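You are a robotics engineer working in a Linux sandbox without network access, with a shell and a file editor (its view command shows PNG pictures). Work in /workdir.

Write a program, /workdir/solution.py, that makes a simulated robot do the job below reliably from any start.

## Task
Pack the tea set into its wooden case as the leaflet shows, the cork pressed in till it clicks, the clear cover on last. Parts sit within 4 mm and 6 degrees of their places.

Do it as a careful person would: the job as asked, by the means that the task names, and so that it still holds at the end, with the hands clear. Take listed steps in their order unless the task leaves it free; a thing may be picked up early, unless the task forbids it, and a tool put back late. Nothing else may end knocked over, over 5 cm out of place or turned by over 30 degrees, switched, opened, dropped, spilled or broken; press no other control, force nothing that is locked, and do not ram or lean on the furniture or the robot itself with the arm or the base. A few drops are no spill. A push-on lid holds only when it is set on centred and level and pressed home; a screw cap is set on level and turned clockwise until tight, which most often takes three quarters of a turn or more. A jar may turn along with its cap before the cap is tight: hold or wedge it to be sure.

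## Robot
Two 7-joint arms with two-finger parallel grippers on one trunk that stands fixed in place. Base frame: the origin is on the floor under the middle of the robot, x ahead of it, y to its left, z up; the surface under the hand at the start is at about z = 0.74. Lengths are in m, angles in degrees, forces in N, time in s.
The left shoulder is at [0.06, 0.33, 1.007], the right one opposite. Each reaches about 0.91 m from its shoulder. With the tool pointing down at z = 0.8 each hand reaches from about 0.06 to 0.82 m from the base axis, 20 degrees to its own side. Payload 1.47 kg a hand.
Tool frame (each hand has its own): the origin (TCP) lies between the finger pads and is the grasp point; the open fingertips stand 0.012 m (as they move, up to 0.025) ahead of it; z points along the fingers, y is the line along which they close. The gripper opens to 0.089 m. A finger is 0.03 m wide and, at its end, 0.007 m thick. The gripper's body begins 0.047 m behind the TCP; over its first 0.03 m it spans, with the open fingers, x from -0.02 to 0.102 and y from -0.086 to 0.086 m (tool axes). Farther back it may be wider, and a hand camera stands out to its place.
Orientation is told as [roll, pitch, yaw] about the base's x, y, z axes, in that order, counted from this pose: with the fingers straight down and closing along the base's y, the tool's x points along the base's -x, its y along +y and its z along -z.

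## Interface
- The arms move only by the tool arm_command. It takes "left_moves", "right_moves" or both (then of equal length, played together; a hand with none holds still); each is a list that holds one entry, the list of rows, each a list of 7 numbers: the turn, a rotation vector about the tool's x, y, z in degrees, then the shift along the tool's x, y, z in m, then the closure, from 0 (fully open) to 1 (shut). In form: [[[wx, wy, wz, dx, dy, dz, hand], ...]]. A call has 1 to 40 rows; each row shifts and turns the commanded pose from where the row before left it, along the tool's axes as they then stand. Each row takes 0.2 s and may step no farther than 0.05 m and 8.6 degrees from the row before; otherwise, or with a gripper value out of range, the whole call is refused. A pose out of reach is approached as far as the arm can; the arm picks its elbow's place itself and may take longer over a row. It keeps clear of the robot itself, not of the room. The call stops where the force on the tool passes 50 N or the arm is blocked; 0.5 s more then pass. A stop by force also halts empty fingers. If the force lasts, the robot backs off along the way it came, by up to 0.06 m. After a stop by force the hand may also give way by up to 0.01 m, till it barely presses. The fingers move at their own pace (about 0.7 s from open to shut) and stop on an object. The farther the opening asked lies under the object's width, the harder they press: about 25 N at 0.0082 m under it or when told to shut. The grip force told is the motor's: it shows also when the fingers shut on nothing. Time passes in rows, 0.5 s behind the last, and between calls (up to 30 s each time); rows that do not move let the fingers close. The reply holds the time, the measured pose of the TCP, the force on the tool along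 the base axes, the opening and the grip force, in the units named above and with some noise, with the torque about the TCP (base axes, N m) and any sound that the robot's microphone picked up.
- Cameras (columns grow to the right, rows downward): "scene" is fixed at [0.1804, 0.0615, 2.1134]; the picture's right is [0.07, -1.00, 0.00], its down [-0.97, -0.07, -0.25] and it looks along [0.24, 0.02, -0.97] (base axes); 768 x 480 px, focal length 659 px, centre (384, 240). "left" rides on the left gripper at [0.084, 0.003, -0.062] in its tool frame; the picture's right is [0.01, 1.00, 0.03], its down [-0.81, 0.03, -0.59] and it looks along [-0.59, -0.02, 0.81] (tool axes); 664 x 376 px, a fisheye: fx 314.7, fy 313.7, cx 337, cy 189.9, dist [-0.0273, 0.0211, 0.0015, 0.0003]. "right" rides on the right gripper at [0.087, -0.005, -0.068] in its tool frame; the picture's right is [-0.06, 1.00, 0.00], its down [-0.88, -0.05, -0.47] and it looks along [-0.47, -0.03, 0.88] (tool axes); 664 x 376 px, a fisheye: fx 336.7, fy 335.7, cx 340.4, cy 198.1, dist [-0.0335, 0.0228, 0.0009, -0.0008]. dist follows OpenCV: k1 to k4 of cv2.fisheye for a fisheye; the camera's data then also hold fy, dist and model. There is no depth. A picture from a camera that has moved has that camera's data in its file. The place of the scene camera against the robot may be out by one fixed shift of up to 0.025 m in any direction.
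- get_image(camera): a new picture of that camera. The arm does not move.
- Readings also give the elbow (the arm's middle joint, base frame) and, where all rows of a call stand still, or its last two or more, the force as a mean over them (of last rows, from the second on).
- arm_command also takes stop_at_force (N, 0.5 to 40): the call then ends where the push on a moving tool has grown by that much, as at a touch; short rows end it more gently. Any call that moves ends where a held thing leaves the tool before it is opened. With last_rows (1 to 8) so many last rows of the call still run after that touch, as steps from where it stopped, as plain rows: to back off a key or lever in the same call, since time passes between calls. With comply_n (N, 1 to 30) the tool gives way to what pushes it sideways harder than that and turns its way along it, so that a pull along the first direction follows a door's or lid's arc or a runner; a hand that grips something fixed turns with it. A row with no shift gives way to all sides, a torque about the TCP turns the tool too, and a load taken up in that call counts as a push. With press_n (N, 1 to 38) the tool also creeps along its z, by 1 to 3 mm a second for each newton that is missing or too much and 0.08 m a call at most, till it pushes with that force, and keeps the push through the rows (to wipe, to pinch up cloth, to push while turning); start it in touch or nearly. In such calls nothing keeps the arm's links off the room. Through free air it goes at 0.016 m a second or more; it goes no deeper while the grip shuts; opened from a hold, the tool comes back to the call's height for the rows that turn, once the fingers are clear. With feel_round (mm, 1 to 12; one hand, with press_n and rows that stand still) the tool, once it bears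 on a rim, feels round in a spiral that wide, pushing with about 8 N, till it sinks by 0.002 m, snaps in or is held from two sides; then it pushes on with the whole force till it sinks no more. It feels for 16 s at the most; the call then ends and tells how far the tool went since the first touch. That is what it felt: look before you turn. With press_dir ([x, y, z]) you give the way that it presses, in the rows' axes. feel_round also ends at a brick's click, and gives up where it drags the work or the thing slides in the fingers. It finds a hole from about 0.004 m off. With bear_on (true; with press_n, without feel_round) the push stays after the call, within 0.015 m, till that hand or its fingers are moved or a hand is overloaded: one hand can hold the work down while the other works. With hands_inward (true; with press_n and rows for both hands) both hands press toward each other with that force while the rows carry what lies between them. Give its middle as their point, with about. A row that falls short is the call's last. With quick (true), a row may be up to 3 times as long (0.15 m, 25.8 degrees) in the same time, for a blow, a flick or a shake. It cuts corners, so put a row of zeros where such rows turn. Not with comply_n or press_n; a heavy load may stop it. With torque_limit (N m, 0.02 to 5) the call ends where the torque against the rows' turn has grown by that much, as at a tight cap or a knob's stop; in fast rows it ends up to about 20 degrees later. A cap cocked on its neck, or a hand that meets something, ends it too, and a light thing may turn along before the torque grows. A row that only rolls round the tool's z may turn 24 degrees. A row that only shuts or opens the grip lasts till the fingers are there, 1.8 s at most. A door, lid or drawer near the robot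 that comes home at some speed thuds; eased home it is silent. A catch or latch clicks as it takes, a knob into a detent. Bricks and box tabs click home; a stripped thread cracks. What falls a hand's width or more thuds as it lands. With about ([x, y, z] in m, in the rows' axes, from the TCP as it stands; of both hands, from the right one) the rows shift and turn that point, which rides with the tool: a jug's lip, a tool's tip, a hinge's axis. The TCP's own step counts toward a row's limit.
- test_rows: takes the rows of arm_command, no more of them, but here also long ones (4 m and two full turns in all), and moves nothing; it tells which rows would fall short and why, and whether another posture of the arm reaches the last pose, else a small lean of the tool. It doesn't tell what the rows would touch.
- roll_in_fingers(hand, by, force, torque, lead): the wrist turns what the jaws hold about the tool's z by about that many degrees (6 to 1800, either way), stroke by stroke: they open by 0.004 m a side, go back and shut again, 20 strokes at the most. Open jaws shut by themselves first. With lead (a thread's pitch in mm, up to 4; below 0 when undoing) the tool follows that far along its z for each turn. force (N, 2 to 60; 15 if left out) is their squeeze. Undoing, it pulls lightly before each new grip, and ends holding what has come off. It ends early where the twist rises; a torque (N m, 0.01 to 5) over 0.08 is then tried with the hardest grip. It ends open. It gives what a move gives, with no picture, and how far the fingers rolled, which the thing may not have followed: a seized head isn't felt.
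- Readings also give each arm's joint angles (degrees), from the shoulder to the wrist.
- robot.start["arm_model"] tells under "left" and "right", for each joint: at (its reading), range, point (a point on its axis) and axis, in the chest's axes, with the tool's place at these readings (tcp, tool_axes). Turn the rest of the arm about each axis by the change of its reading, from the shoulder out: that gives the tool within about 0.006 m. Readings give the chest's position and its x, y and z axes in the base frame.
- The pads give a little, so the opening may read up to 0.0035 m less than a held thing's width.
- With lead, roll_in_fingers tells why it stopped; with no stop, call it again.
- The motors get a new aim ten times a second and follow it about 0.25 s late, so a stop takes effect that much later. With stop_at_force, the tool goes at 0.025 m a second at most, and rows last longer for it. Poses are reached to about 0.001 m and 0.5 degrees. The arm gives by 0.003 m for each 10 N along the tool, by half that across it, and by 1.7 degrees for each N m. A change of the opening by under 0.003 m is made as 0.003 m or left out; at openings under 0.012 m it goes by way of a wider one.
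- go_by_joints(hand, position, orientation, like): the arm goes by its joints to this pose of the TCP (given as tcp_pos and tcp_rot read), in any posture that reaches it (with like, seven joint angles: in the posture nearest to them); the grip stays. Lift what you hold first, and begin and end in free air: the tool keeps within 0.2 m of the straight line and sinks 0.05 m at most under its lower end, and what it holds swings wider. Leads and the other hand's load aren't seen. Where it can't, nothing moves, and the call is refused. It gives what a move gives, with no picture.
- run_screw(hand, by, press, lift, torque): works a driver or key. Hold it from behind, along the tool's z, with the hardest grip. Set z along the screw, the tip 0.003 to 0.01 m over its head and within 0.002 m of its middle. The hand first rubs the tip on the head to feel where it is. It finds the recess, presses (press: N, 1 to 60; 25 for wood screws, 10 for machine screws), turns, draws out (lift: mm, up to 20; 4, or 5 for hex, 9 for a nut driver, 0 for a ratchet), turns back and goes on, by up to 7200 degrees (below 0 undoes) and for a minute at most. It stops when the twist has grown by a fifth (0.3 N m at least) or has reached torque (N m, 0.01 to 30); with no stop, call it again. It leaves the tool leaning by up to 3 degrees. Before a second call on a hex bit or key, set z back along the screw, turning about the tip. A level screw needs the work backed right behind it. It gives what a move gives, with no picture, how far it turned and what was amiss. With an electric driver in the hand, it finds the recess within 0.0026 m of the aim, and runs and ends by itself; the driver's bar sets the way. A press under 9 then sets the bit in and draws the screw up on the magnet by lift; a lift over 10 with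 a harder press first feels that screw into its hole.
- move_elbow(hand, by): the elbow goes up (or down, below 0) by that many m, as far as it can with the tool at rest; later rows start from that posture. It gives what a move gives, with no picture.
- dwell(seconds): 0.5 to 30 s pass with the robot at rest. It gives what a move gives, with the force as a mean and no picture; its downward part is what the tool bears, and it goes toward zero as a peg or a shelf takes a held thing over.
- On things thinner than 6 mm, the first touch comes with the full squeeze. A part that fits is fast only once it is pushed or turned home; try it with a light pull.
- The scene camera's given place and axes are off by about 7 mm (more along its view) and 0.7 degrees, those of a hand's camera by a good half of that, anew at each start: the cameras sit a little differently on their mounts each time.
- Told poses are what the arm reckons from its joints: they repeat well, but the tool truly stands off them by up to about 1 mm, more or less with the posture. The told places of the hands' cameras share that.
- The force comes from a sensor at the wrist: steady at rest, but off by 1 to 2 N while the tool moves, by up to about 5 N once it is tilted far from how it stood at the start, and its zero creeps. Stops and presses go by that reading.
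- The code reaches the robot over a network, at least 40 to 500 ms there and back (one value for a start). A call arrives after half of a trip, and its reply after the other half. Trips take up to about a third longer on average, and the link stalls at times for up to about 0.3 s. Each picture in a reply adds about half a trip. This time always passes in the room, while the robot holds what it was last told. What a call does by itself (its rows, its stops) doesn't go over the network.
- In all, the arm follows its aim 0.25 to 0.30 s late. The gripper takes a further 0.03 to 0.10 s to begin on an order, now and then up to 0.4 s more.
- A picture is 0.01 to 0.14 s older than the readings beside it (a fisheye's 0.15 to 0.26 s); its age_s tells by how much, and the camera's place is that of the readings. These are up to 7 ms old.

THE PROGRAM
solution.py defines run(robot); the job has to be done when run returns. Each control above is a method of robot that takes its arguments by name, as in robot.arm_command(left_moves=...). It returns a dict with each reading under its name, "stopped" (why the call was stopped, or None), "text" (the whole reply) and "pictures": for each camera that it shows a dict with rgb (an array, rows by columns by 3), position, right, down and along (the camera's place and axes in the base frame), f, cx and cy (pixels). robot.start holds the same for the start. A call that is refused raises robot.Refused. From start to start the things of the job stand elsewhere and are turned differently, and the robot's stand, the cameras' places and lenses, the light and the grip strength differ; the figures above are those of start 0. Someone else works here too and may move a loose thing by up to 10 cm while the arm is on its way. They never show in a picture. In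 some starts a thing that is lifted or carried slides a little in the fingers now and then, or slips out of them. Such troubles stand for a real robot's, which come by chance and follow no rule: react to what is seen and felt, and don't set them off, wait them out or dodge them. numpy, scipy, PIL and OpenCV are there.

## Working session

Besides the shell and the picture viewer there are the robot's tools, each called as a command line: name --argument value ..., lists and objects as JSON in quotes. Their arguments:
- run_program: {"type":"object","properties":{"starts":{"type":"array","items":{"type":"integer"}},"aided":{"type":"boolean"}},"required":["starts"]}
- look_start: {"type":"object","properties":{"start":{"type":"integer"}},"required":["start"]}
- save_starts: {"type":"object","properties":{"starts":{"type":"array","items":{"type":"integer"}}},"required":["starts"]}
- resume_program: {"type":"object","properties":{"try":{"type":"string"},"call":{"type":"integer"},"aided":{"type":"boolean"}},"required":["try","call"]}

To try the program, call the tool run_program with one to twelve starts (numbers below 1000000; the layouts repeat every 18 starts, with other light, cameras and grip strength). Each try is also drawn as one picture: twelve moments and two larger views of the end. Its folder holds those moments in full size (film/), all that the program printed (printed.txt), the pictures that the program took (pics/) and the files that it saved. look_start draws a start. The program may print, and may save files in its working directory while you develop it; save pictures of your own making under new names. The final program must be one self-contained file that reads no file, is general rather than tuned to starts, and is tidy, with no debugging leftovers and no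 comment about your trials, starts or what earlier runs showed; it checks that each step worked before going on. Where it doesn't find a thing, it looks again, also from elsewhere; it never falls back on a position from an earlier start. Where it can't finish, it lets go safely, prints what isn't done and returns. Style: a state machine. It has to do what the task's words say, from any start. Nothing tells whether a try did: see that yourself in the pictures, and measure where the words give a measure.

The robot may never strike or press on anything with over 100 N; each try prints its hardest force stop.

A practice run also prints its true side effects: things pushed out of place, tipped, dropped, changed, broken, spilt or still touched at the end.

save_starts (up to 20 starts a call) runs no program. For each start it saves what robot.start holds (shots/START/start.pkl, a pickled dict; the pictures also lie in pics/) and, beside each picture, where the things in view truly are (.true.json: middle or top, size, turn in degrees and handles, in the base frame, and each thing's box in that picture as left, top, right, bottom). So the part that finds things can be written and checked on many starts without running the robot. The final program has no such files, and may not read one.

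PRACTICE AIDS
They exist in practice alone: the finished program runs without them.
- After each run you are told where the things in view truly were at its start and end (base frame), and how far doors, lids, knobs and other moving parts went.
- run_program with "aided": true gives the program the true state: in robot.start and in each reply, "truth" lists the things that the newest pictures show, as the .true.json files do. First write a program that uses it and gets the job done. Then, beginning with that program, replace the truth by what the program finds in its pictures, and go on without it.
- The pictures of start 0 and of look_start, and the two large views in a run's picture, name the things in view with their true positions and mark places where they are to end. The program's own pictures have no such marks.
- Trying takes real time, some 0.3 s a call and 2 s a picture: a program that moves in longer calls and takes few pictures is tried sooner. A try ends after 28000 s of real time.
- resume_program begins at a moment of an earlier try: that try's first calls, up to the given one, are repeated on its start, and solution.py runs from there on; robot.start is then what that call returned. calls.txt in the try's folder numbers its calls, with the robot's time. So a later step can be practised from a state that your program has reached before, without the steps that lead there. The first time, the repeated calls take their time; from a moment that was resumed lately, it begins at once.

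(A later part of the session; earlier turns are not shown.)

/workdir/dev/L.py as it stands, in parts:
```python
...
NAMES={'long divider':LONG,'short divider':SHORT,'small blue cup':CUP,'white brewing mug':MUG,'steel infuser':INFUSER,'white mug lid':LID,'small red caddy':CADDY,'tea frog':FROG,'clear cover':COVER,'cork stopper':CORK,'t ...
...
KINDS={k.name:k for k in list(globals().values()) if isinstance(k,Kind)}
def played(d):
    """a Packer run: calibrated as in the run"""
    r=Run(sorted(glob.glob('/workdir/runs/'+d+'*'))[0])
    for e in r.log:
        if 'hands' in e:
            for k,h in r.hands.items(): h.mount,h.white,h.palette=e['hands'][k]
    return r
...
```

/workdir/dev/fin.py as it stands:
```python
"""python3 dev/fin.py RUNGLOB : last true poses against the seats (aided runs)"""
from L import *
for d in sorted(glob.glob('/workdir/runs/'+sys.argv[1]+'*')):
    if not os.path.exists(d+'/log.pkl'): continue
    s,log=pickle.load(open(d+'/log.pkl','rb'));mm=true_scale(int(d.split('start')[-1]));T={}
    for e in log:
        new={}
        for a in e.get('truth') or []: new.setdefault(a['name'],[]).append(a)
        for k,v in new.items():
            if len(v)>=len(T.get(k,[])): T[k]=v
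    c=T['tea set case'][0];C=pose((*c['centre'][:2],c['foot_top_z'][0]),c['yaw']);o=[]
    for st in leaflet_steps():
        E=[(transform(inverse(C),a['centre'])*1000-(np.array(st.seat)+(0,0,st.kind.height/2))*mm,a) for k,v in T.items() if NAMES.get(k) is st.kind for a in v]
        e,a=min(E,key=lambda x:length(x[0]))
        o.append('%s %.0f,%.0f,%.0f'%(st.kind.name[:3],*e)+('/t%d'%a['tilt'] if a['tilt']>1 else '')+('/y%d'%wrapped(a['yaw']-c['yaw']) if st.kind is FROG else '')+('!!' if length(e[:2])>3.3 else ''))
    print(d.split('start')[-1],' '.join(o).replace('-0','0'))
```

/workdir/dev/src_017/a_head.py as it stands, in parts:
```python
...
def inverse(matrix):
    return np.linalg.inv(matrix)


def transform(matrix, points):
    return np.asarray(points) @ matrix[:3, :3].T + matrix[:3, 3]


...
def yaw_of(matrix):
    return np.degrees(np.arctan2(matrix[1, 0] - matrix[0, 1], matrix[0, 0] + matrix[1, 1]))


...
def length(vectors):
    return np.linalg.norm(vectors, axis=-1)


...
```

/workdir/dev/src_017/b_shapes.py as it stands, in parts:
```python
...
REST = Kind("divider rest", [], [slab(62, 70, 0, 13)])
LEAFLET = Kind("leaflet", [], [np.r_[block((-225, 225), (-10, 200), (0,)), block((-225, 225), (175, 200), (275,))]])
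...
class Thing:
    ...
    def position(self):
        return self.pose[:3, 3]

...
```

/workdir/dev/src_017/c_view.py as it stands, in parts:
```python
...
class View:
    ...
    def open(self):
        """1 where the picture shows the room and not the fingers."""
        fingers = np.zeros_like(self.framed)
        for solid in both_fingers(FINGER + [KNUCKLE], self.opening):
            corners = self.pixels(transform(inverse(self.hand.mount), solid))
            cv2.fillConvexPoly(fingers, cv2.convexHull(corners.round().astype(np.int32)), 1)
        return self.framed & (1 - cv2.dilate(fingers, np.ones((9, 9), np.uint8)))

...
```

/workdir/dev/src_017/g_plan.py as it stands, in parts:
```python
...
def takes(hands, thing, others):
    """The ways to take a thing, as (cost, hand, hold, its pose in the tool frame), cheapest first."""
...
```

run_program --starts '[26,27,28,29,30,31,32,33,34,35]' --aided true

```text
start 26: the program ran to its end; ended at 957 s after 451 calls; force stops 0; side effects: none; picture: runs/018_start26/film.png
truly, at the start (base frame, m): long divider middle [0.516, 0.618, 0.767], turned -77.0 degrees; short divider middle [0.429, 0.598, 0.767], turned 103.0 degrees; short divider middle [0.472, 0.608, 0.767], turned 103.0 degrees; small blue cup middle [0.339, 0.63, 0.768], turned 79.0 degrees; small blue cup middle [0.35, 0.542, 0.768], turned -65.0 degrees; small blue cup middle [0.295, 0.468, 0.768], turned 96.0 degrees; white brewing mug middle [0.362, 0.106, 0.77], turned 74.0 degrees; steel infuser middle [0.288, 0.733, 0.767], turned 84.0 degrees; white mug lid middle [0.445, -0.044, 0.762], turned 26.0 degrees; small red caddy middle [0.4, 0.033, 0.772], turned -49.0 degrees; tea frog middle [0.659, 0.243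, 0.774], turned 46.0 degrees; clear cover middle [0.537, 0.137, 0.803], turned -70.0 degrees; cork stopper middle [0.328, 0.317, 0.758], turned 44.0 degrees; tea set case middle [0.455, 0.384, 0.762], turned -73.0 degrees; divider rest middle [0.472, 0.608, 0.754], turned -77.0 degrees; tea brick middle [0.647, -0.196, 0.755], turned 27.0 degrees
truly, at the end (base frame, m): long divider middle [0.456, 0.385, 0.77], turned -73.0 degrees; short divider middle [0.465, 0.353, 0.77], turned 17.0 degrees; short divider middle [0.445, 0.416, 0.77], turned 17.0 degrees; small blue cup middle [0.406, 0.439, 0.777], turned 52.0 degrees; small blue cup middle [0.444, 0.312, 0.777], turned -107.0 degrees; small blue cup middle [0.424, 0.375, 0.777], turned 68.0 degrees; white brewing mug middle [0.468, 0.457, 0.779], turned 121.0 degrees; steel infuser middle [0.468, 0.458, 0.791], turned 41.0 degrees; white mug lid middle [0.468, 0.459, 0.82], turned 89.0 degrees; small red caddy middle [0.508, 0.331, 0.781], turned -2.0 degrees; tea frog middle [0.487, 0.394, 0.783], turned -73.0 degrees; clear cover middle [0.537, 0.137, 0.803], turned -70.0 degrees; cork stopper middle [0.508, 0.331, 0.808], turned 46.0 degrees; tea set case middle [0.455, 0.385, 0.762], turned -73.0 degrees; green mailer front wall middle [0.495, -0.472, 0.749], turned to 0.0 degrees (shut 90.0, open 0.0); green mailer left front ear middle [0.47, -0.368, 0.749], turned to -0.0 degrees (shut 90.0, open 0.0)
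truly, parts that move: green mailer front wall turns from 90 (shut) to 0 (open) degrees: 0 at the start, 0 to 0 on the way, 0 at the end; green mailer left front ear turns from 90 (shut) to 0 (open) degrees: -0 at the start, -0 to -0 on the way, -0 at the end; green mailer left inner wall turns from 90 (shut) to 0 (open) degrees: -0 at the start, -0 to -0 on the way, -0 at the end; green mailer left wall top turns from 90 (shut) to 0 (open) degrees: -0 at the start, -0 to -0 on the way, -0 at the end; green mailer left outer wall turns from 90 (shut) to 0 (open) degrees: -0 at the start, -0 to -0 on the way, -0 at the end
Not done: cork, cover.

start 27: the program ran to its end; ended at 769 s after 454 calls; force stops 0; side effects: none; picture: runs/018_start27/film.png
truly, at the start (base frame, m): long divider middle [0.661, 0.37, 0.767], turned -106.0 degrees; short divider middle [0.576, 0.393, 0.767], turned -106.0 degrees; short divider middle [0.618, 0.381, 0.767], turned -106.0 degrees; small blue cup middle [0.371, 0.228, 0.767], turned 96.0 degrees; small blue cup middle [0.393, -0.089, 0.767], turned -69.0 degrees; small blue cup middle [0.379, 0.107, 0.767], turned 62.0 degrees; white brewing mug middle [0.345, -0.266, 0.77], turned -166.0 degrees; steel infuser middle [0.419, 0.478, 0.767], turned 125.0 degrees; white mug lid middle [0.385, 0.013, 0.762], turned -157.0 degrees; small red caddy middle [0.686, 0.029, 0.771], turned -116.0 degrees; tea frog middle [0.518, 0.429, 0.774], turned 130.0 degrees; clear cover middle [0.545, -0.177, 0.802], turned 152.0 degrees; cork stopper middle [0.386, 0.367, 0.758], turned -21.0 degrees; divider rest middle [0.618, 0.381, 0.754], turned -106.0 degrees; tea set case middle [0.536, 0.126, 0.762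], turned -104.0 degrees
truly, at the end (base frame, m): long divider middle [0.535, 0.125, 0.77], turned -104.0 degrees; short divider middle [0.527, 0.093, 0.77], turned 166.0 degrees; short divider middle [0.543, 0.156, 0.77], turned 166.0 degrees; small blue cup middle [0.502, 0.135, 0.776], turned 97.0 degrees; small blue cup middle [0.52, 0.196, 0.776], turned -24.0 degrees; small blue cup middle [0.487, 0.07, 0.776], turned 63.0 degrees; white brewing mug middle [0.581, 0.179, 0.778], turned -121.0 degrees; steel infuser middle [0.582, 0.179, 0.791], turned 80.0 degrees; white mug lid middle [0.581, 0.179, 0.819], turned -126.0 degrees; small red caddy middle [0.548, 0.057, 0.78], turned -115.0 degrees; tea frog middle [0.567, 0.118, 0.782], turned -103.0 degrees; clear cover middle [0.545, -0.177, 0.802], turned 152.0 degrees; cork stopper middle [0.548, 0.057, 0.808], turned -51.0 degrees; green mailer left inner wall middle [0.355, -0.5, 0.749], turned to -0.0 degrees (shut 90.0, open 0.0); green mailer left wall top middle [0.349, -0.536, 0.749], turned to -0.0 degrees (shut 90.0, open 0.0); green mailer left outer wall middle [0.343, -0.572, 0.749], turned to -0.0 degrees (shut 90.0, open 0.0)
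truly, parts that move: green mailer left inner wall turns from 90 (shut) to 0 (open) degrees: -0 at the start, -0 to -0 on the way, -0 at the end; green mailer left wall top turns from 90 (shut) to 0 (open) degrees: -0 at the start, -0 to -0 on the way, -0 at the end; green mailer left outer wall turns from 90 (shut) to 0 (open) degrees: -0 at the start, -0 to -0 on the way, -0 at the end
Not done: cork, cover.

start 28: the program ran to its end; ended at 636 s after 344 calls; force stops 0; side effects: none; picture: runs/018_start28/film.png
truly, at the start (base frame, m): long divider middle [0.735, 0.355, 0.769], turned -73.0 degrees; short divider middle [0.642, 0.327, 0.769], turned -73.0 degrees; short divider middle [0.688, 0.341, 0.769], turned 107.0 degrees; small blue cup middle [0.329, -0.233, 0.77], turned -35.0 degrees; small blue cup middle [0.502, 0.318, 0.77], turned 68.0 degrees; small blue cup middle [0.553, 0.488, 0.77], turned 174.0 degrees; white brewing mug middle [0.458, 0.382, 0.772], turned 128.0 degrees; steel infuser middle [0.706, -0.01, 0.769], turned 160.0 degrees; white mug lid middle [0.45, 0.25, 0.764], turned -109.0 degrees; small red caddy middle [0.38, 0.025, 0.775], turned 130.0 degrees; tea frog middle [0.407, 0.121, 0.777], turned -56.0 degrees; clear cover middle [0.538, -0.238, 0.809], turned 83.0 degrees; cork stopper middle [0.386, -0.115, 0.759], turned -155.0 degrees; tea set case middle [0.562, 0.097, 0.764], turned -107.0 degrees; divider rest middle [0.688, 0.341, 0.755], turned -73.0 degrees; leaflet middle [0.877, 0.001, 0.88], turned -100.0 degrees
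truly, at the end (base frame, m): long divider middle [0.563, 0.098, 0.772], turned -107.0 degrees; short divider middle [0.552, 0.063, 0.772], turned 163.0 degrees; short divider middle [0.573, 0.133, 0.772], turned -16.0 degrees; small blue cup middle [0.507, 0.038, 0.78], turned -21.0 degrees; small blue cup middle [0.528, 0.11, 0.78], turned 52.0 degrees; small blue cup middle [0.548, 0.178, 0.78], turned 142.0 degrees; white brewing mug middle [0.618, 0.157, 0.782], turned 96.0 degrees; steel infuser middle [0.618, 0.157, 0.796], turned 174.0 degrees; white mug lid middle [0.617, 0.157, 0.827], turned -110.0 degrees; small red caddy middle [0.576, 0.018, 0.784], turned 144.0 degrees; tea frog middle [0.597, 0.088, 0.787], turned -109.0 degrees; clear cover middle [0.563, 0.098, 0.818], turned 74.0 degrees; cork stopper middle [0.576, 0.018, 0.815], turned -157.0 degrees; green mailer left inner wall middle [0.348, -0.513, 0.749], turned to -0.0 degrees (shut 90.0, open 0.0); green mailer left wall top middle [0.34, -0.548, 0.749], turned to -0.0 degrees (shut 90.0, open 0.0); green mailer left outer wall middle [0.332, -0.584, 0.749], turned to -0.0 degrees (shut 90.0, open 0.0)
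truly, parts that move: green mailer left inner wall turns from 90 (shut) to 0 (open) degrees: -0 at the start, -0 to -0 on the way, -0 at the end; green mailer left wall top turns from 90 (shut) to 0 (open) degrees: -0 at the start, -0 to -0 on the way, -0 at the end; green mailer left outer wall turns from 90 (shut) to 0 (open) degrees: -0 at the start, -0 to -0 on the way, -0 at the end
Setback in locate: the cup is not where it was.
The tea set is packed.

start 29: the program ran to its end; ended at 604 s after 305 calls; force stops 0; side effects: none; picture: runs/018_start29/film.png
truly, at the start (base frame, m): long divider middle [0.514, 0.51, 0.765], turned -94.0 degrees; short divider middle [0.449, 0.515, 0.765], turned -100.0 degrees; short divider middle [0.492, 0.508, 0.765], turned 80.0 degrees; small blue cup middle [0.352, 0.385, 0.766], turned 168.0 degrees; small blue cup middle [0.329, 0.539, 0.766], turned 174.0 degrees; small blue cup middle [0.322, -0.035, 0.766], turned -44.0 degrees; white brewing mug middle [0.307, 0.111, 0.768], turned -161.0 degrees; steel infuser middle [0.305, 0.208, 0.765], turned 117.0 degrees; white mug lid middle [0.323, -0.124, 0.761], turned -77.0 degrees; small red caddy middle [0.293, 0.348, 0.77], turned 71.0 degrees; tea frog middle [0.238, 0.612, 0.772], turned -1.0 degrees; clear cover middle [0.539, -0.026, 0.801], turned 80.0 degrees; cork stopper middle [0.399, -0.117, 0.757], turned 109.0 degrees; divider rest middle [0.492, 0.508, 0.753], turned -100.0 degrees; tea set case middle [0.475, 0.236, 0.761], turned -74.0 degrees
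truly, at the end (base frame, m): long divider middle [0.475, 0.236, 0.768], turned -75.0 degrees; short divider middle [0.483, 0.204, 0.768], turned -164.0 degrees; short divider middle [0.466, 0.267, 0.768], turned 16.0 degrees; small blue cup middle [0.352, 0.385, 0.766], turned 168.0 degrees; small blue cup middle [0.329, 0.539, 0.766], turned 174.0 degrees; small blue cup middle [0.322, -0.035, 0.766], turned -44.0 degrees; white brewing mug middle [0.307, 0.111, 0.768], turned -161.0 degrees; steel infuser middle [0.305, 0.208, 0.765], turned 117.0 degrees; white mug lid middle [0.323, -0.124, 0.761], turned -77.0 degrees; small red caddy middle [0.524, 0.182, 0.779], turned 42.0 degrees; tea frog middle [0.506, 0.243, 0.781], turned -82.0 degrees; clear cover middle [0.539, -0.026, 0.801], turned 80.0 degrees; cork stopper middle [0.399, -0.117, 0.757], turned 109.0 degrees; green mailer left front ear middle [0.416, -0.511, 0.747], turned to -0.0 degrees (shut 90.0, open 0.0); green mailer left wall top middle [0.491, -0.448, 0.747], turned to -0.0 degrees (shut 90.0, open 0.0); divider rest middle [0.492, 0.508, 0.753], turned -100.0 degrees
truly, parts that move: green mailer left front ear turns from 90 (shut) to 0 (open) degrees: -0 at the start, -0 to -0 on the way, -0 at the end; green mailer left wall top turns from 90 (shut) to 0 (open) degrees: -0 at the start, -0 to -0 on the way, -0 at the end; green mailer left inner wall turns from 90 (shut) to 0 (open) degrees: -0 at the start, -0 to -0 on the way, -0 at the end; green mailer left outer wall turns from 90 (shut) to 0 (open) degrees: -0 at the start, -0 to -0 on the way, -0 at the end
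Setback in pick: the fingers met something at the frog.
Not done: frog, mug, cork, infuser, lid, cup, cup, cup, cover.

start 30: the program ran to its end; ended at 365 s after 195 calls; force stops 0; side effects: none; picture: runs/018_start30/film.png
truly, at the start (base frame, m): long divider middle [0.742, 0.477, 0.766], turned -89.0 degrees; short divider middle [0.642, 0.479, 0.767], turned 90.0 degrees; short divider middle [0.685, 0.479, 0.767], turned 90.0 degrees; small blue cup middle [0.416, 0.231, 0.767], turned -131.0 degrees; small blue cup middle [0.511, 0.01, 0.767], turned 68.0 degrees; small blue cup middle [0.441, 0.051, 0.767], turned 98.0 degrees; white brewing mug middle [0.73, 0.244, 0.769], turned -71.0 degrees; steel infuser middle [0.507, 0.491, 0.767], turned 10.0 degrees; white mug lid middle [0.421, -0.084, 0.762], turned 133.0 degrees; small red caddy middle [0.519, -0.123, 0.771], turned -70.0 degrees; tea frog middle [0.439, 0.549, 0.773], turned 152.0 degrees; clear cover middle [0.676, -0.04, 0.802], turned -99.0 degrees; cork stopper middle [0.435, 0.412, 0.758], turned -48.0 degrees; divider rest middle [0.685, 0.479, 0.754], turned -90.0 degrees; tea set case middle [0.586, 0.223, 0.762], turned -76.0 degrees
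truly, at the end (base frame, m): long divider middle [0.587, 0.227, 0.78], turned -77.0 degrees; short divider middle [0.642, 0.479, 0.767], turned 90.0 degrees; short divider middle [0.685, 0.479, 0.767], turned 90.0 degrees; small blue cup middle [0.416, 0.231, 0.767], turned -131.0 degrees; small blue cup middle [0.511, 0.01, 0.767], turned 68.0 degrees; small blue cup middle [0.441, 0.051, 0.767], turned 98.0 degrees; white brewing mug middle [0.73, 0.244, 0.769], turned -71.0 degrees; steel infuser middle [0.507, 0.491, 0.767], turned 10.0 degrees; white mug lid middle [0.421, -0.084, 0.762], turned 133.0 degrees; small red caddy middle [0.519, -0.123, 0.771], turned -70.0 degrees; tea frog middle [0.439, 0.549, 0.773], turned 152.0 degrees; clear cover middle [0.676, -0.04, 0.802], turned -99.0 degrees; cork stopper middle [0.435, 0.412, 0.758], turned -48.0 degrees; green mailer left front ear middle [0.494, -0.516, 0.749], turned to -0.0 degrees (shut 90.0, open 0.0); green mailer front wall middle [0.504, -0.623, 0.749], turned to 0.0 degrees (shut 90.0, open 0.0); green mailer left wall top middle [0.571, -0.456, 0.749], turned to -0.0 degrees (shut 90.0, open 0.0)
truly, parts that move: green mailer left front ear turns from 90 (shut) to 0 (open) degrees: -0 at the start, -0 to -0 on the way, -0 at the end; green mailer front wall turns from 90 (shut) to 0 (open) degrees: 0 at the start, 0 to 0 on the way, 0 at the end; green mailer left wall top turns from 90 (shut) to 0 (open) degrees: -0 at the start, -0 to -0 on the way, -0 at the end; green mailer left inner wall turns from 90 (shut) to 0 (open) degrees: -0 at the start, -0 to -0 on the way, -0 at the end
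Setback in carry: the part slipped out of the fingers.
Not done: long divider, short divider, short divider, caddy, frog, mug, cork, infuser, lid, cup, cup, cup, cover.

start 31: the program ran to its end; ended at 817 s after 444 calls; force stops 0; side effects: none; picture: runs/018_start31/film.png
truly, at the start (base frame, m): long divider middle [0.664, 0.427, 0.756], turned -96.0 degrees; short divider middle [0.593, 0.436, 0.756], turned 85.0 degrees; short divider middle [0.617, 0.447, 0.756], turned 83.0 degrees; small blue cup middle [0.486, 0.585, 0.757], turned 20.0 degrees; small blue cup middle [0.331, 0.026, 0.757], turned -7.0 degrees; small blue cup middle [0.354, 0.27, 0.757], turned 150.0 degrees; white brewing mug middle [0.328, 0.605, 0.759], turned 163.0 degrees; steel infuser middle [0.315, -0.077, 0.756], turned -120.0 degrees; white mug lid middle [0.36, 0.454, 0.751], turned -171.0 degrees; small red caddy middle [0.333, 0.208, 0.761], turned -113.0 degrees; tea frog middle [0.436, 0.385, 0.763], turned 33.0 degrees; clear cover middle [0.475, -0.062, 0.791], turned -8.0 degrees; cork stopper middle [0.621, 0.198, 0.747], turned 79.0 degrees; tea set case middle [0.487, 0.225, 0.752], turned -117.0 degrees; divider rest middle [0.637, 0.433, 0.743], turned -95.0 degrees; leaflet middle [0.818, 0.12, 0.869], turned -98.0 degrees
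truly, at the end (base frame, m): long divider middle [0.488, 0.223, 0.759], turned -117.0 degrees; short divider middle [0.473, 0.194, 0.759], turned -27.0 degrees; short divider middle [0.502, 0.252, 0.759], turned 153.0 degrees; small blue cup middle [0.43, 0.181, 0.765], turned -38.0 degrees; small blue cup middle [0.489, 0.296, 0.765], turned 101.0 degrees; small blue cup middle [0.459, 0.238, 0.765], turned 153.0 degrees; white brewing mug middle [0.548, 0.267, 0.767], turned 100.0 degrees; steel infuser middle [0.547, 0.265, 0.78], turned -57.0 degrees; white mug lid middle [0.547, 0.264, 0.808], turned 162.0 degrees; small red caddy middle [0.481, 0.155, 0.769], turned -111.0 degrees; tea frog middle [0.516, 0.209, 0.771], turned -116.0 degrees; clear cover middle [0.475, -0.062, 0.791], turned -8.0 degrees; cork stopper middle [0.481, 0.155, 0.797], turned 66.0 degrees; green mailer left front ear middle [0.268, -0.49, 0.738], turned to -0.0 degrees (shut 90.0, open 0.0); green mailer left outer wall middle [0.352, -0.481, 0.738], turned to -0.0 degrees (shut 90.0, open 0.0); green mailer left wall top middle [0.355, -0.445, 0.738], turned to -0.0 degrees (shut 90.0, open 0.0)
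truly, parts that move: green mailer left outer wall turns from 90 (shut) to 0 (open) degrees: -0 at the start, -0 to -0 on the way, -0 at the end; green mailer left wall top turns from 90 (shut) to 0 (open) degrees: -0 at the start, -0 to -0 on the way, -0 at the end; green mailer left inner wall turns from 90 (shut) to 0 (open) degrees: -0 at the start, -0 to -0 on the way, -0 at the end; green mailer left front ear turns from 90 (shut) to 0 (open) degrees: -0 at the start, -0 to -0 on the way, -0 at the end; green mailer left lid wing turns from 90 (shut) to 0 (open) degrees: 0 at the start, 0 to 0 on the way, 0 at the end
Not done: cork, cover.

start 32: the program ran to its end; ended at 400 s after 171 calls; force stops 0; side effects: none; picture: runs/018_start32/film.png
truly, at the start (base frame, m): long divider middle [0.774, 0.252, 0.76], turned -99.0 degrees; short divider middle [0.687, 0.269, 0.76], turned 80.0 degrees; short divider middle [0.72, 0.275, 0.76], turned 80.0 degrees; small blue cup middle [0.431, 0.5, 0.761], turned 41.0 degrees; small blue cup middle [0.48, 0.287, 0.761], turned 150.0 degrees; small blue cup middle [0.46, -0.112, 0.761], turned -124.0 degrees; white brewing mug middle [0.414, -0.262, 0.763], turned -105.0 degrees; steel infuser middle [0.427, 0.221, 0.76], turned -76.0 degrees; white mug lid middle [0.579, 0.293, 0.755], turned 23.0 degrees; small red caddy middle [0.352, -0.103, 0.764], turned 118.0 degrees; tea frog middle [0.305, -0.264, 0.766], turned -61.0 degrees; clear cover middle [0.615, -0.182, 0.794], turned 101.0 degrees; cork stopper middle [0.51, 0.424, 0.751], turned 154.0 degrees; tea set case middle [0.563, 0.085, 0.755], turned -41.0 degrees
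truly, at the end (base frame, m): long divider middle [0.564, 0.083, 0.763], turned -41.0 degrees; short divider middle [0.587, 0.062, 0.763], turned 49.0 degrees; short divider middle [0.72, 0.275, 0.76], turned 80.0 degrees; small blue cup middle [0.431, 0.5, 0.761], turned 41.0 degrees; small blue cup middle [0.48, 0.287, 0.761], turned 150.0 degrees; small blue cup middle [0.46, -0.112, 0.761], turned -124.0 degrees; white brewing mug middle [0.414, -0.262, 0.763], turned -105.0 degrees; steel infuser middle [0.427, 0.221, 0.76], turned -76.0 degrees; white mug lid middle [0.579, 0.293, 0.755], turned 23.0 degrees; small red caddy middle [0.352, -0.103, 0.764], turned 118.0 degrees; tea frog middle [0.305, -0.264, 0.766], turned -61.0 degrees; clear cover middle [0.615, -0.182, 0.794], turned 101.0 degrees; cork stopper middle [0.51, 0.424, 0.751], turned 154.0 degrees; green mailer left inner wall middle [0.385, -0.544, 0.742], turned to -0.0 degrees (shut 90.0, open 0.0); green mailer left wall top middle [0.38, -0.58, 0.742], turned to -0.0 degrees (shut 90.0, open 0.0); green mailer left front ear middle [0.292, -0.621, 0.742], turned to -0.0 degrees (shut 90.0, open 0.0)
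truly, parts that move: green mailer left inner wall turns from 90 (shut) to 0 (open) degrees: -0 at the start, -0 to -0 on the way, -0 at the end; green mailer left wall top turns from 90 (shut) to 0 (open) degrees: -0 at the start, -0 to -0 on the way, -0 at the end; green mailer left front ear turns from 90 (shut) to 0 (open) degrees: -0 at the start, -0 to -0 on the way, -0 at the end; green mailer left outer wall turns from 90 (shut) to 0 (open) degrees: -0 at the start, -0 to -0 on the way, -0 at the end
Setback in choose_stopover: no hand can bring the short divider to its place.
Setback in choose_stopover: no hand can bring the short divider to its place.
Setback in choose_stopover: no hand can bring the short divider to its place.
Setback in choose_stopover: no hand can bring the short divider to its place.
Setback in choose_stopover: no hand can bring the short divider to its place.
Setback in choose_stopover: no hand can bring the short divider to its place.
Setback in choose_stopover: no hand can bring the short divider to its place.
Not done: short divider, caddy, frog, mug, cork, infuser, lid, cup, cup, cup, cover.

start 33: the program ran to its end; ended at 598 s after 328 calls; force stops 0; side effects: none; picture: runs/018_start33/film.png
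truly, at the start (base frame, m): long divider middle [0.645, 0.354, 0.762], turned -65.0 degrees; short divider middle [0.573, 0.327, 0.762], turned -62.0 degrees; short divider middle [0.613, 0.348, 0.762], turned 118.0 degrees; small blue cup middle [0.606, 0.514, 0.763], turned 46.0 degrees; small blue cup middle [0.504, 0.421, 0.763], turned 70.0 degrees; small blue cup middle [0.521, -0.042, 0.763], turned -61.0 degrees; white brewing mug middle [0.347, 0.476, 0.765], turned -10.0 degrees; steel infuser middle [0.287, -0.221, 0.762], turned 75.0 degrees; white mug lid middle [0.646, 0.078, 0.758], turned 90.0 degrees; small red caddy middle [0.382, 0.351, 0.767], turned 61.0 degrees; tea frog middle [0.324, -0.067, 0.77], turned 39.0 degrees; clear cover middle [0.484, -0.272, 0.799], turned -34.0 degrees; cork stopper middle [0.433, -0.067, 0.753], turned -130.0 degrees; tea set case middle [0.504, 0.142, 0.758], turned -93.0 degrees
truly, at the end (base frame, m): long divider middle [0.504, 0.142, 0.765], turned -93.0 degrees; short divider middle [0.502, 0.108, 0.765], turned 177.0 degrees; short divider middle [0.505, 0.176, 0.765], turned -3.0 degrees; small blue cup middle [0.468, 0.076, 0.772], turned -2.0 degrees; small blue cup middle [0.47, 0.144, 0.772], turned 37.0 degrees; small blue cup middle [0.472, 0.212, 0.772], turned -34.0 degrees; white brewing mug middle [0.54, 0.207, 0.774], turned -58.0 degrees; steel infuser middle [0.54, 0.206, 0.788], turned 132.0 degrees; white mug lid middle [0.54, 0.205, 0.817], turned 103.0 degrees; small red caddy middle [0.534, 0.075, 0.776], turned 29.0 degrees; tea frog middle [0.537, 0.14, 0.779], turned -93.0 degrees; clear cover middle [0.505, 0.143, 0.808], turned 87.0 degrees; cork stopper middle [0.534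, 0.075, 0.805], turned -102.0 degrees; green mailer left inner wall middle [0.382, -0.498, 0.744], turned to -0.0 degrees (shut 90.0, open 0.0); green mailer left wall top middle [0.38, -0.534, 0.744], turned to -0.0 degrees (shut 90.0, open 0.0); green mailer left front ear middle [0.295, -0.581, 0.744], turned to -0.0 degrees (shut 90.0, open 0.0)
truly, parts that move: green mailer left inner wall turns from 90 (shut) to 0 (open) degrees: -0 at the start, -0 to -0 on the way, -0 at the end; green mailer left wall top turns from 90 (shut) to 0 (open) degrees: -0 at the start, -0 to -0 on the way, -0 at the end; green mailer left front ear turns from 90 (shut) to 0 (open) degrees: -0 at the start, -0 to -0 on the way, -0 at the end; green mailer left outer wall turns from 90 (shut) to 0 (open) degrees: -0 at the start, -0 to -0 on the way, -0 at the end
The tea set is packed.

start 34: the program ran to its end; ended at 363 s after 201 calls; force stops 0; side effects: none; picture: runs/018_start34/film.png
truly, at the start (base frame, m): long divider middle [0.461, 0.53, 0.764], turned -41.0 degrees; short divider middle [0.414, 0.489, 0.764], turned 129.0 degrees; short divider middle [0.447, 0.516, 0.764], turned 129.0 degrees; small blue cup middle [0.408, 0.655, 0.765], turned 165.0 degrees; small blue cup middle [0.29, 0.285, 0.765], turned -97.0 degrees; small blue cup middle [0.317, 0.565, 0.765], turned -93.0 degrees; white brewing mug middle [0.332, 0.154, 0.767], turned -67.0 degrees; steel infuser middle [0.439, -0.121, 0.764], turned -120.0 degrees; white mug lid middle [0.372, 0.074, 0.759], turned 110.0 degrees; small red caddy middle [0.602, 0.056, 0.768], turned -110.0 degrees; tea frog middle [0.278, 0.451, 0.77], turned -74.0 degrees; clear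 cover middle [0.613, -0.126, 0.798], turned 167.0 degrees; cork stopper middle [0.419, -0.05, 0.755], turned -73.0 degrees; divider rest middle [0.447, 0.516, 0.751], turned -51.0 degrees; tea set case middle [0.49, 0.247, 0.759], turned -136.0 degrees; leaflet middle [0.744, 0.306, 0.877], turned -78.0 degrees
truly, at the end (base frame, m): long divider middle [0.49, 0.247, 0.767], turned -136.0 degrees; short divider middle [0.467, 0.225, 0.767], turned 134.0 degrees; short divider middle [0.513, 0.269, 0.767], turned 134.0 degrees; small blue cup middle [0.408, 0.655, 0.765], turned 165.0 degrees; small blue cup middle [0.29, 0.285, 0.765], turned -97.0 degrees; white brewing mug middle [0.332, 0.154, 0.767], turned -67.0 degrees; steel infuser middle [0.439, -0.121, 0.764], turned -120.0 degrees; white mug lid middle [0.372, 0.074, 0.759], turned 110.0 degrees; small red caddy middle [0.602, 0.056, 0.768], turned -110.0 degrees; clear cover middle [0.613, -0.126, 0.798], turned 167.0 degrees; cork stopper middle [0.419, -0.05, 0.755], turned -73.0 degrees; divider rest middle [0.447, 0.516, 0.751], turned -51.0 degrees; green mailer left front ear middle [0.466, -0.497, 0.746], turned to -0.0 degrees (shut 90.0, open 0.0); green mailer front wall middle [0.487, -0.602, 0.746], turned to 0.0 degrees (shut 90.0, open 0.0); green mailer left wall top middle [0.536, -0.429, 0.746], turned to -0.0 degrees (shut 90.0, open 0.0); green mailer left inner wall middle [0.528, -0.394, 0.746], turned to -0.0 degrees (shut 90.0, open 0.0)
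truly, parts that move: green mailer left front ear turns from 90 (shut) to 0 (open) degrees: -0 at the start, -0 to -0 on the way, -0 at the end; green mailer front wall turns from 90 (shut) to 0 (open) degrees: 0 at the start, 0 to 0 on the way, 0 at the end; green mailer left inner wall turns from 90 (shut) to 0 (open) degrees: -0 at the start, -0 to -0 on the way, -0 at the end; green mailer left wall top turns from 90 (shut) to 0 (open) degrees: -0 at the start, -0 to -0 on the way, -0 at the end
Setback in choose_stopover: no hand can bring the caddy to its place.
Setback in choose_stopover: no hand can bring the caddy to its place.
Setback in choose_stopover: no hand can bring the caddy to its place.
Setback in choose_stopover: no hand can bring the caddy to its place.
Setback in choose_stopover: no hand can bring the caddy to its place.
Setback in choose_stopover: no hand can bring the caddy to its place.
Not done: caddy, frog, mug, cork, infuser, lid, cup, cup, cup, cover.

start 35: the program ran to its end; ended at 938 s after 515 calls; force stops 0; side effects: none; picture: runs/018_start35/film.png
truly, at the start (base frame, m): long divider middle [0.487, 0.163, 0.767], turned -104.0 degrees; short divider middle [0.423, 0.175, 0.767], turned 71.0 degrees; short divider middle [0.478, 0.163, 0.767], turned 71.0 degrees; small blue cup middle [0.416, 0.275, 0.768], turned -80.0 degrees; small blue cup middle [0.298, -0.174, 0.768], turned 81.0 degrees; small blue cup middle [0.362, 0.072, 0.768], turned -81.0 degrees; white brewing mug middle [0.591, -0.073, 0.77], turned -33.0 degrees; steel infuser middle [0.596, 0.093, 0.767], turned -148.0 degrees; white mug lid middle [0.603, -0.216, 0.763], turned 120.0 degrees; small red caddy middle [0.347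, -0.292, 0.772], turned -17.0 degrees; tea frog middle [0.296, 0.178, 0.774], turned -3.0 degrees; clear cover middle [0.607, -0.423, 0.801], turned 76.0 degrees; cork stopper middle [0.51, -0.23, 0.759], turned -163.0 degrees; divider rest middle [0.462, 0.162, 0.755], turned -109.0 degrees; tea set case middle [0.468, -0.073, 0.763], turned -91.0 degrees; leaflet middle [0.786, -0.109, 0.881], turned -92.0 degrees
truly, at the end (base frame, m): long divider middle [0.469, -0.07, 0.77], turned -91.0 degrees; short divider middle [0.469, -0.101, 0.77], turned 0.0 degrees; short divider middle [0.469, -0.039, 0.77], turned 0.0 degrees; small blue cup middle [0.439, -0.007, 0.776], turned -125.0 degrees; small blue cup middle [0.437, -0.07, 0.776], turned 80.0 degrees; small blue cup middle [0.437, -0.132, 0.776], turned -111.0 degrees; white brewing mug middle [0.501, -0.008, 0.778], turned -3.0 degrees; steel infuser middle [0.501, -0.009, 0.79], turned -164.0 degrees; white mug lid middle [0.502, -0.01, 0.817], turned 150.0 degrees; small red caddy middle [0.494, -0.137, 0.78], turned -6.0 degrees; tea frog middle [0.5, -0.069, 0.782], turned -89.0 degrees; clear cover middle [0.607, -0.423, 0.801], turned 76.0 degrees; cork stopper middle [0.494, -0.137, 0.806], turned -146.0 degrees; green mailer left inner wall middle [0.371, -0.716, 0.75], turned to -0.0 degrees (shut 90.0, open 0.0); tea brick middle [0.505, -0.681, 0.757], turned -28.0 degrees; green mailer left wall top middle [0.37, -0.752, 0.75], turned to -0.0 degrees (shut 90.0, open 0.0)
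truly, parts that move: green mailer left inner wall turns from 90 (shut) to 0 (open) degrees: -0 at the start, -0 to -0 on the way, -0 at the end; green mailer left wall top turns from 90 (shut) to 0 (open) degrees: -0 at the start, -0 to -0 on the way, -0 at the end; green mailer left outer wall turns from 90 (shut) to 0 (open) degrees: -0 at the start, -0 to -0 on the way, -0 at the end
Setback in pick: the part slipped out of the fingers.
Setback in pick: the part slipped out of the fingers.
Not done: cork, cover.
```

```bash
cd /workdir/dev && python3 fin.py 018 | grep -vE '^(29|30|32|34)'; python3 lg.py 018_start27 'press|review cork|review cad|MISF|target caddy' | head -40; python3 lg.py 018 'UNDONE|MISF|BLOCK|TROUBLE (?!choose)' | uniq -f1 | cut -c1-110
```

```text
26 lon 0,0,1 sho 1,0,1 sho 0,0,1 cad 1,2,1 fro 1,0,1/y0 mug 1,0,1 cor 1,2,-2 inf 0,1,1 lid -1,1,1 cup 0,0,1 cup 1,1,1 cup 0,2,1 cov 261,6,-8!!
27 lon 0,0,1 sho 0,1,1 sho 0,1,1 cad 0,1,0 fro -1,1,0/y1 mug 0,0,0 cor 0,1,-1 inf 1,0,1 lid 1,0,1 cup -2,-1,1 cup 0,0,1 cup 0,2,1 cov 290,84,-8!!
28 lon 0,1,1 sho 0,1,1 sho 0,0,1 cad 0,1,1 fro -1,0,1/y-2 mug 0,0,1 cor 0,1,-1 inf 0,0,1 lid 0,-1,0 cup -2,0,2 cup 1,1,2 cup 0,-1,2 cov 0,1,1
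31 lon 1,0,0 sho 0,0,0 sho 1,0,0 cad 0,0,0 fro 1,-1,-1/y1 mug -1,2,0 cor 0,0,-1 inf 1,2,1 lid 2,2,0 cup 1,0,0 cup 0,0,0 cup 0,1,0 cov 261,118,-9!!
33 lon 0,0,0 sho 0,0,0 sho 0,-1,0 cad -2,0,0 fro 0,-1,1/y0 mug 1,-1,0 cor -2,0,-1 inf 2,-1,2 lid 3,-1,1 cup 0,0,1 cup 0,1,1 cup -1,-2,1 cov -1,1,1
35 lon 0,0,1 sho 0,1,1 sho 0,0,1 cad 2,2,1 fro -2,0,1/y2 mug -1,0,1 cor 2,2,-1 inf 0,1,1 lid 1,2,1 cup 2,0,1 cup 1,0,1 cup -1,0,1 cov 351,145,-7!!
== 018_start27
194 target caddy [0.4 0 0.1] 0.79 59  ERR 1.2 -1.0 -0.3 0.0 0.0 0.0
196 target caddy [0.3 -0.3 0 ] 0.82 62  ERR 1.5 -0.5 -0.3 0.0 0.0 0.0
203 state press cork  
207 press 12 [0.9 -0.7 -8.5] [0 0.6 11.6] False  
208 press 24 [1. -0.4 -9.9] [-1.1 0.3 23.2] True  
209 press 2 [-2.7 2.3 -9.3] [1.6 -0.6 2.3] True  
210 press up [-0.2 -0.2 38.2]  
311 review caddy 0.46 23 0.24   
311 review cork 0.9 142 0.93 UNDONE  
321 target caddy [-4.6 2.6 0 ] 0.27 19  ERR 0.3 -0.6 -61.3 0.0 0.0 0.0
323 target caddy [-0.7 0 0 ] 0.38 26  ERR 0.6 0.6 -15.3 0.0 0.0 0.0
330 state press cork  
334 press 12 [1.3 -0.9 -9.6] [-1. 1.8 13.5] False  
335 press 24 [1.4 -1.1 -9.7] [-1.1 1.1 24.5] False  
336 press 38 [1.5 -1.2 -9.8] [-0.7 1.4 38.6] False  
337 press 38 [1.6 -1.3 -9.9] [0.7 0.7 38.9] False  
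338 press 2 [-5. 3.5 -9.2] [0.7 0.6 2.4] False  
339 press up [0.2 -0.4 39.2]  
349 target caddy [-2.5 1.2 0 ] 0.16 12  ERR 0.4 0.8 -60.3 0.0 0.0 0.0
351 target caddy [-0.6 -1. 0 ] 0.35 27  ERR -0.6 0.3 -15.3 0.0 0.0 1.0
358 state press cork  
362 press 12 [0.8 -0.2 -9.6] [-0.5 1.6 12.9] False  
363 press 24 [0.9 -0.3 -9.7] [-0.7 0.8 23.6] False  
364 press 38 [1.3 -0.6 -10 ] [-0.1 1.5 38.6] False  
365 press 38 [1.3 -0.7 -10 ] [0 1.3 37.7] False  
366 press 2 [-4.8 3.6 -9.4] [1.6 0.1 2.6] False  
367 press up [-0.9 1.1 38.7]  
377 target caddy [-2.5 5.1 0 ] 0.17 12  ERR -0.8 0.2 -60.3 0.0 0.0 0.0
379 target caddy [-1. 0.4 0 ] 0.45 33  ERR -0.4 -0.1 -15.3 0.0 0.0 0.0
386 state press cork  
390 press 12 [0.2 -1. -9.7] [-0.2 1.7 12. ] False  
391 press 24 [0.2 -1.1 -9.8] [0 1.2 23.3] False  
392 press 38 [0.2 -1.3 -9.9] [-0.2 0.5 37.7] False  
393 press 38 [0.2 -1.3 -9.9] [-0.2 0.6 37.6] False  
394 press 2 [-5.5 3.5 -9.1] [1.6 -0.2 2.1] False  
395 press up [-0.3 0.3 38.3]  
405 target caddy [-2.2 1.2 0 ] 0.14 10  ERR 1.0 0.5 -60.3 0.0 0.0 0.0
407 target caddy [-2. 0.2 0 ] 0.49 37  ERR -0.7 0.3 -14.3 0.0 0.0 0.0
414 state press cork  
== 018_start26
310 review cork 0.9 142 1.26 UNDONE  
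== 018_start27
311 review cork 0.9 142 0.93 UNDONE  
== 018_start28
274 TROUBLE locate the cup is not where it was cup 
== 018_start29
164 MISFIT 0.640510591456831 frog 
170 TROUBLE pick the fingers met something at the frog frog 
== 018_start30
59 TROUBLE carry the part slipped out of the fingers long divider 
== 018_start31
303 review cork 0.94 165 1.22 UNDONE  
== 018_start32
== 018_start33
== 018_start34
== 018_start35
77 TROUBLE pick the part slipped out of the fingers long divider 
148 TROUBLE pick the part slipped out of the fingers short divider 
373 review cork 0.83 136 1.13 UNDONE  
```

```bash
cd /workdir/dev && cat > slips.py <<'E'
from L import *
for d in sorted(glob.glob('/workdir/runs/'+sys.argv[1]+'*/log.pkl')):
    s,log=pickle.load(open(d,'rb'));g=None;k=0
    for i,e in enumerate(log):
        if e['call']=='arm_command': last=e
        if e['call']=='note' and e['text'].startswith('grip') and 'world' in e: g=last;w=e['world'][e['part']];c=e['world'][0][1];k+=1
        if 'left the tool' in str(e.get('stopped')) and g:
            h=e['side'];p=np.array(e[h+'_tcp_pos']);q=np.array(g[h+'_tcp_pos'])
            A=[a for x in log[i:i+30] for a in x.get('truth') or [] if NAMES.get(a['name']) is KINDS[w[0]]]
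            a=min(A,key=lambda a:length(p[:2]-a['centre'][:2])) if A else None
            print(d[14:-8],e['n'],w[0],'pick#',k,e['stack'][0],e['stopped'][11:18],'dt %.1f'%(e['t']-g['t']),'moved',(1000*(p-q)).round(0),'case d %.0f'%(1000*length(p[:2]-c[:2,3])),a and ('tilt',a['tilt'],(1000*transform(inverse(c),a['centre'])).round(0)))
E
python3 slips.py 0
```

```text
011_start3 53 long divider pick# 1 pick row 5 ( dt 1.4 moved [ 0.  0. 31.] case d 320 ('tilt', 0, array([-276.,  123.,   20.]))
016_start22 54 long divider pick# 1 pick row 4 ( dt 1.7 moved [-1. -0. 30.] case d 284 ('tilt', 0, array([-263.,    7.,   19.]))
016_start22 148 caddy pick# 5 pick row 4 ( dt 1.7 moved [-1.  0. 31.] case d 163 ('tilt', 0, array([  66., -150.,   25.]))
016_start24 384 cover pick# 14 carry row 9 ( dt 4.1 moved [ -1. 223. 107.] case d 41 ('tilt', 10, array([87., -5., 82.]))
018_start30 59 long divider pick# 1 carry row 12  dt 4.6 moved [-150. -251.   63.] case d 24 ('tilt', 7, array([-4.,  3., 32.]))
018_start35 77 long divider pick# 2 pick row 4 ( dt 1.3 moved [-0.  0. 30.] case d 198 ('tilt', 0, array([ -61., -179.,   13.]))
018_start35 148 short divider pick# 5 pick row 5 ( dt 1.8 moved [ 0.  0. 30.] case d 213 ('tilt', 0, array([-234.,    5.,   19.]))
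```

View /workdir/runs/018_start30/film.png

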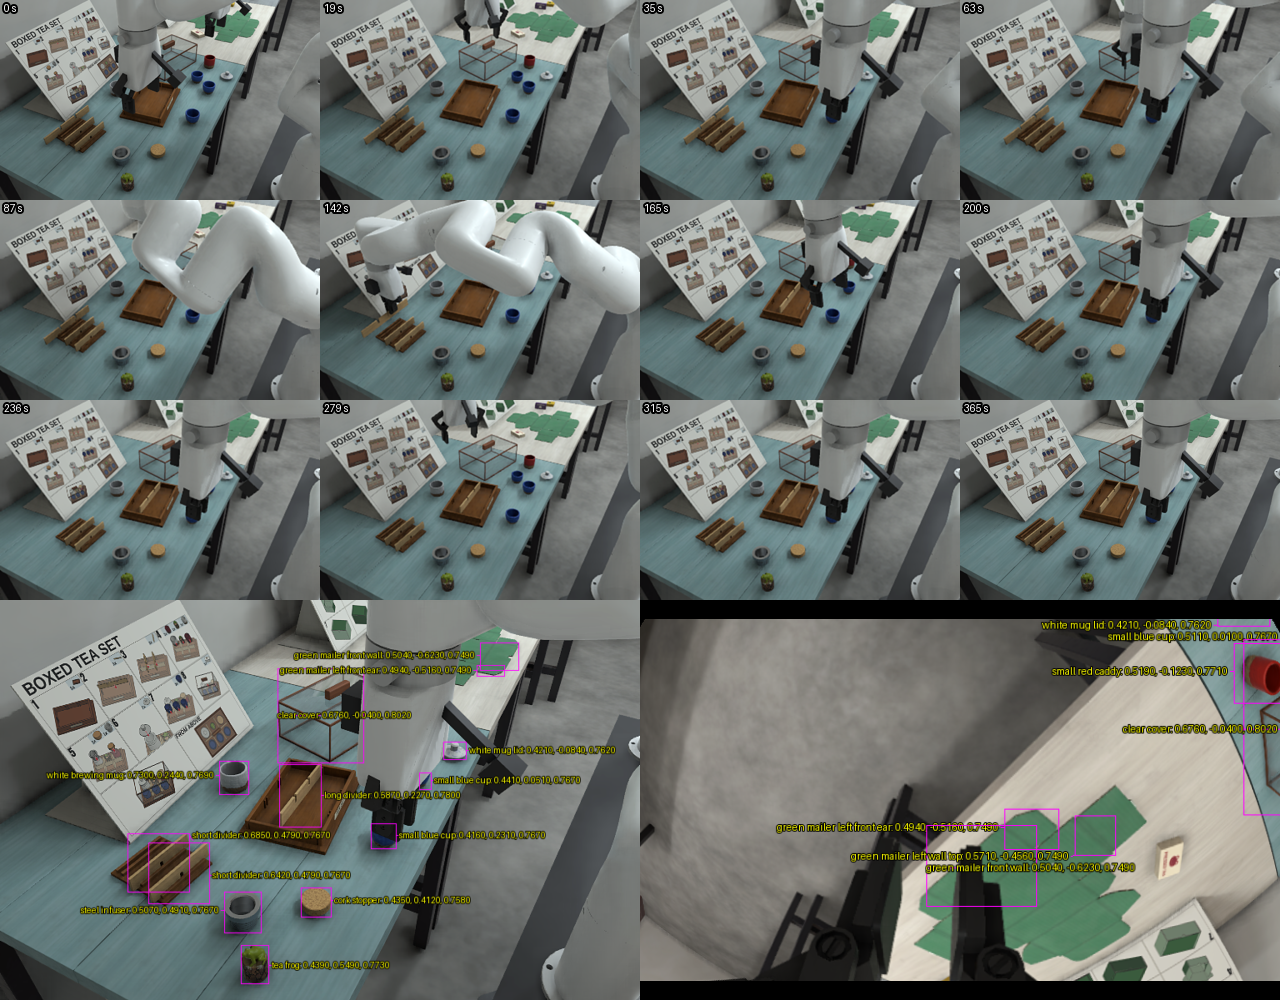

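```bash
cd /workdir/dev && cat > t19.py <<'E'
from L import *
for d,n in (('018_start32',130),('018_start34',135)):
    r=played(d);e=[e for e in r.log if e['call']=='note' and 'TROUBLE' in e['text']][0]
    T=[Thing(KINDS[a],p,mm) for a,p,mm in e['world']];p=T[e['part']];O=[t for t in T if t is not p];H=list(r.hands.values())
    print(d,[(t.kind.name[:5],t.position[:2].round(3).tolist(),round(yaw_of(t.pose))) for t in T]);print(p.kind.name,p.position)
    W=takes(H,p,O);print(len(W),[(round(w[0],1),w[1].side) for w in W[:6]],set(w[1].side for w in W))
    W=takes(H,p,[t for t in O if t.kind not in(REST,LEAFLET)]);print(len(W),[(round(w[0],1),w[1].side) for w in W[:6]])
E
python3 t19.py | sed 's/np.float64//g'
```

```text
018_start32 [('case', [0.563, 0.084], -41), ('leafl', [0.833, 0.178], -20), ('infus', [0.427, 0.221], 0), ('lid', [0.579, 0.293], 0), ('caddy', [0.352, -0.103], 0), ('cork', [0.51, 0.424], 0), ('cup', [0.431, 0.5], 0), ('cup', [0.46, -0.111], 0), ('cup', [0.48, 0.287], 0), ('mug', [0.414, -0.262], 0), ('frog', [0.305, -0.263], -59), ('cover', [0.615, -0.182], 101), ('long ', [0.563, 0.085], 139), ('short', [0.72, 0.275], 80), ('short', [0.687, 0.269], 80), ('divid', [0.727, 0.265], 81)]
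short divider [0.72  0.275 0.747]
0 [] set()
12 [((1.5), 'left'), ((1.6), 'left'), ((2.5), 'left'), ((2.5), 'left'), ((2.6), 'left'), ((2.6), 'left')]
018_start34 [('case', [0.49, 0.247], -136), ('leafl', [0.714, 0.159], -160), ('caddy', [0.601, 0.056], 0), ('infus', [0.439, -0.121], 0), ('cover', [0.613, -0.126], 167), ('mug', [0.332, 0.154], 0), ('lid', [0.372, 0.074], 0), ('cup', [0.318, 0.565], 0), ('cork', [0.42, -0.05], 0), ('cup', [0.408, 0.656], 0), ('cup', [0.29, 0.285], 0), ('long ', [0.49, 0.246], 44), ('frog', [0.278, 0.451], -60), ('short', [0.513, 0.268], 134), ('short', [0.468, 0.225], 134), ('divid', [0.43, 0.503], 129)]
caddy [0.601 0.056 0.746]
0 [] set()
44 [((0.5), 'left'), ((0.5), 'left'), ((0.5), 'left'), ((0.5), 'left'), ((0.5), 'left'), ((0.6), 'left')]
```

```bash
cd /workdir/dev && python3 - <<'E'
import json,glob,numpy as np
R=[]
for n in range(58):
    T={}
    for f in glob.glob(f'/workdir/shots/{n}/pics/*.true.json'):
        for a in json.load(open(f))['things']: T[a['name']]=a
    c,l=T.get('tea set case'),T.get('leaflet')
    if c and l: R.append((n,c['yaw'],l['yaw'],*c['centre'][:2],*l['centre'][:2],T.get('divider rest',{'yaw':-90})['yaw']))
    elif c: print(n,c['yaw'],end='; ')
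R=np.array(R);np.set_printoptions(suppress=True,precision=2,linewidth=200)
print(len(R));print(np.sort(R[:,1]));print(np.sort(R[:,2]));print(np.sort(R[:,7]));print(R[:,3:7].min(0),R[:,3:7].max(0));d=R[:,5:7]-R[:,3:5];print(d.min(0),d.max(0))
E
```

```text
0 -97.0; 1 -77.0; 2 -52.0; 4 -74.0; 5 -72.0; 6 -102.0; 7 -72.0; 8 -73.0; 10 -107.0; 12 -76.0; 14 -41.0; 16 -136.0; 18 -97.0; 19 -77.0; 20 -52.0; 21 -95.0; 24 -102.0; 25 -72.0; 26 -73.0; 27 -104.0; 29 -74.0; 30 -76.0; 32 -41.0; 33 -93.0; 36 -97.0; 37 -76.0; 38 -52.0; 40 -74.0; 44 -73.0; 46 -107.0; 48 -76.0; 49 -117.0; 50 -41.0; 51 -93.0; 52 -136.0; 53 -91.0; 54 -97.0; 55 -77.0; 56 -52.0; 18
[-136. -117. -117. -107. -104. -104. -102.  -95.  -95.  -95.  -93.  -91.  -91.  -74.  -74.  -74.  -72.  -72.]
[-102. -100.  -98.  -98.  -98.  -98.  -98.  -98.  -95.  -95.  -95.  -93.  -92.  -92.  -81.  -78.  -73.  -73.]
[-112. -112. -109. -109. -106. -105. -100. -100.  -95.  -95.  -90.  -84.  -84.  -84.  -73.  -62.  -61.  -51.]
[ 0.47 -0.07  0.74 -0.11] [0.56 0.28 0.88 0.31]
[ 0.25 -0.11] [0.33 0.06]
```

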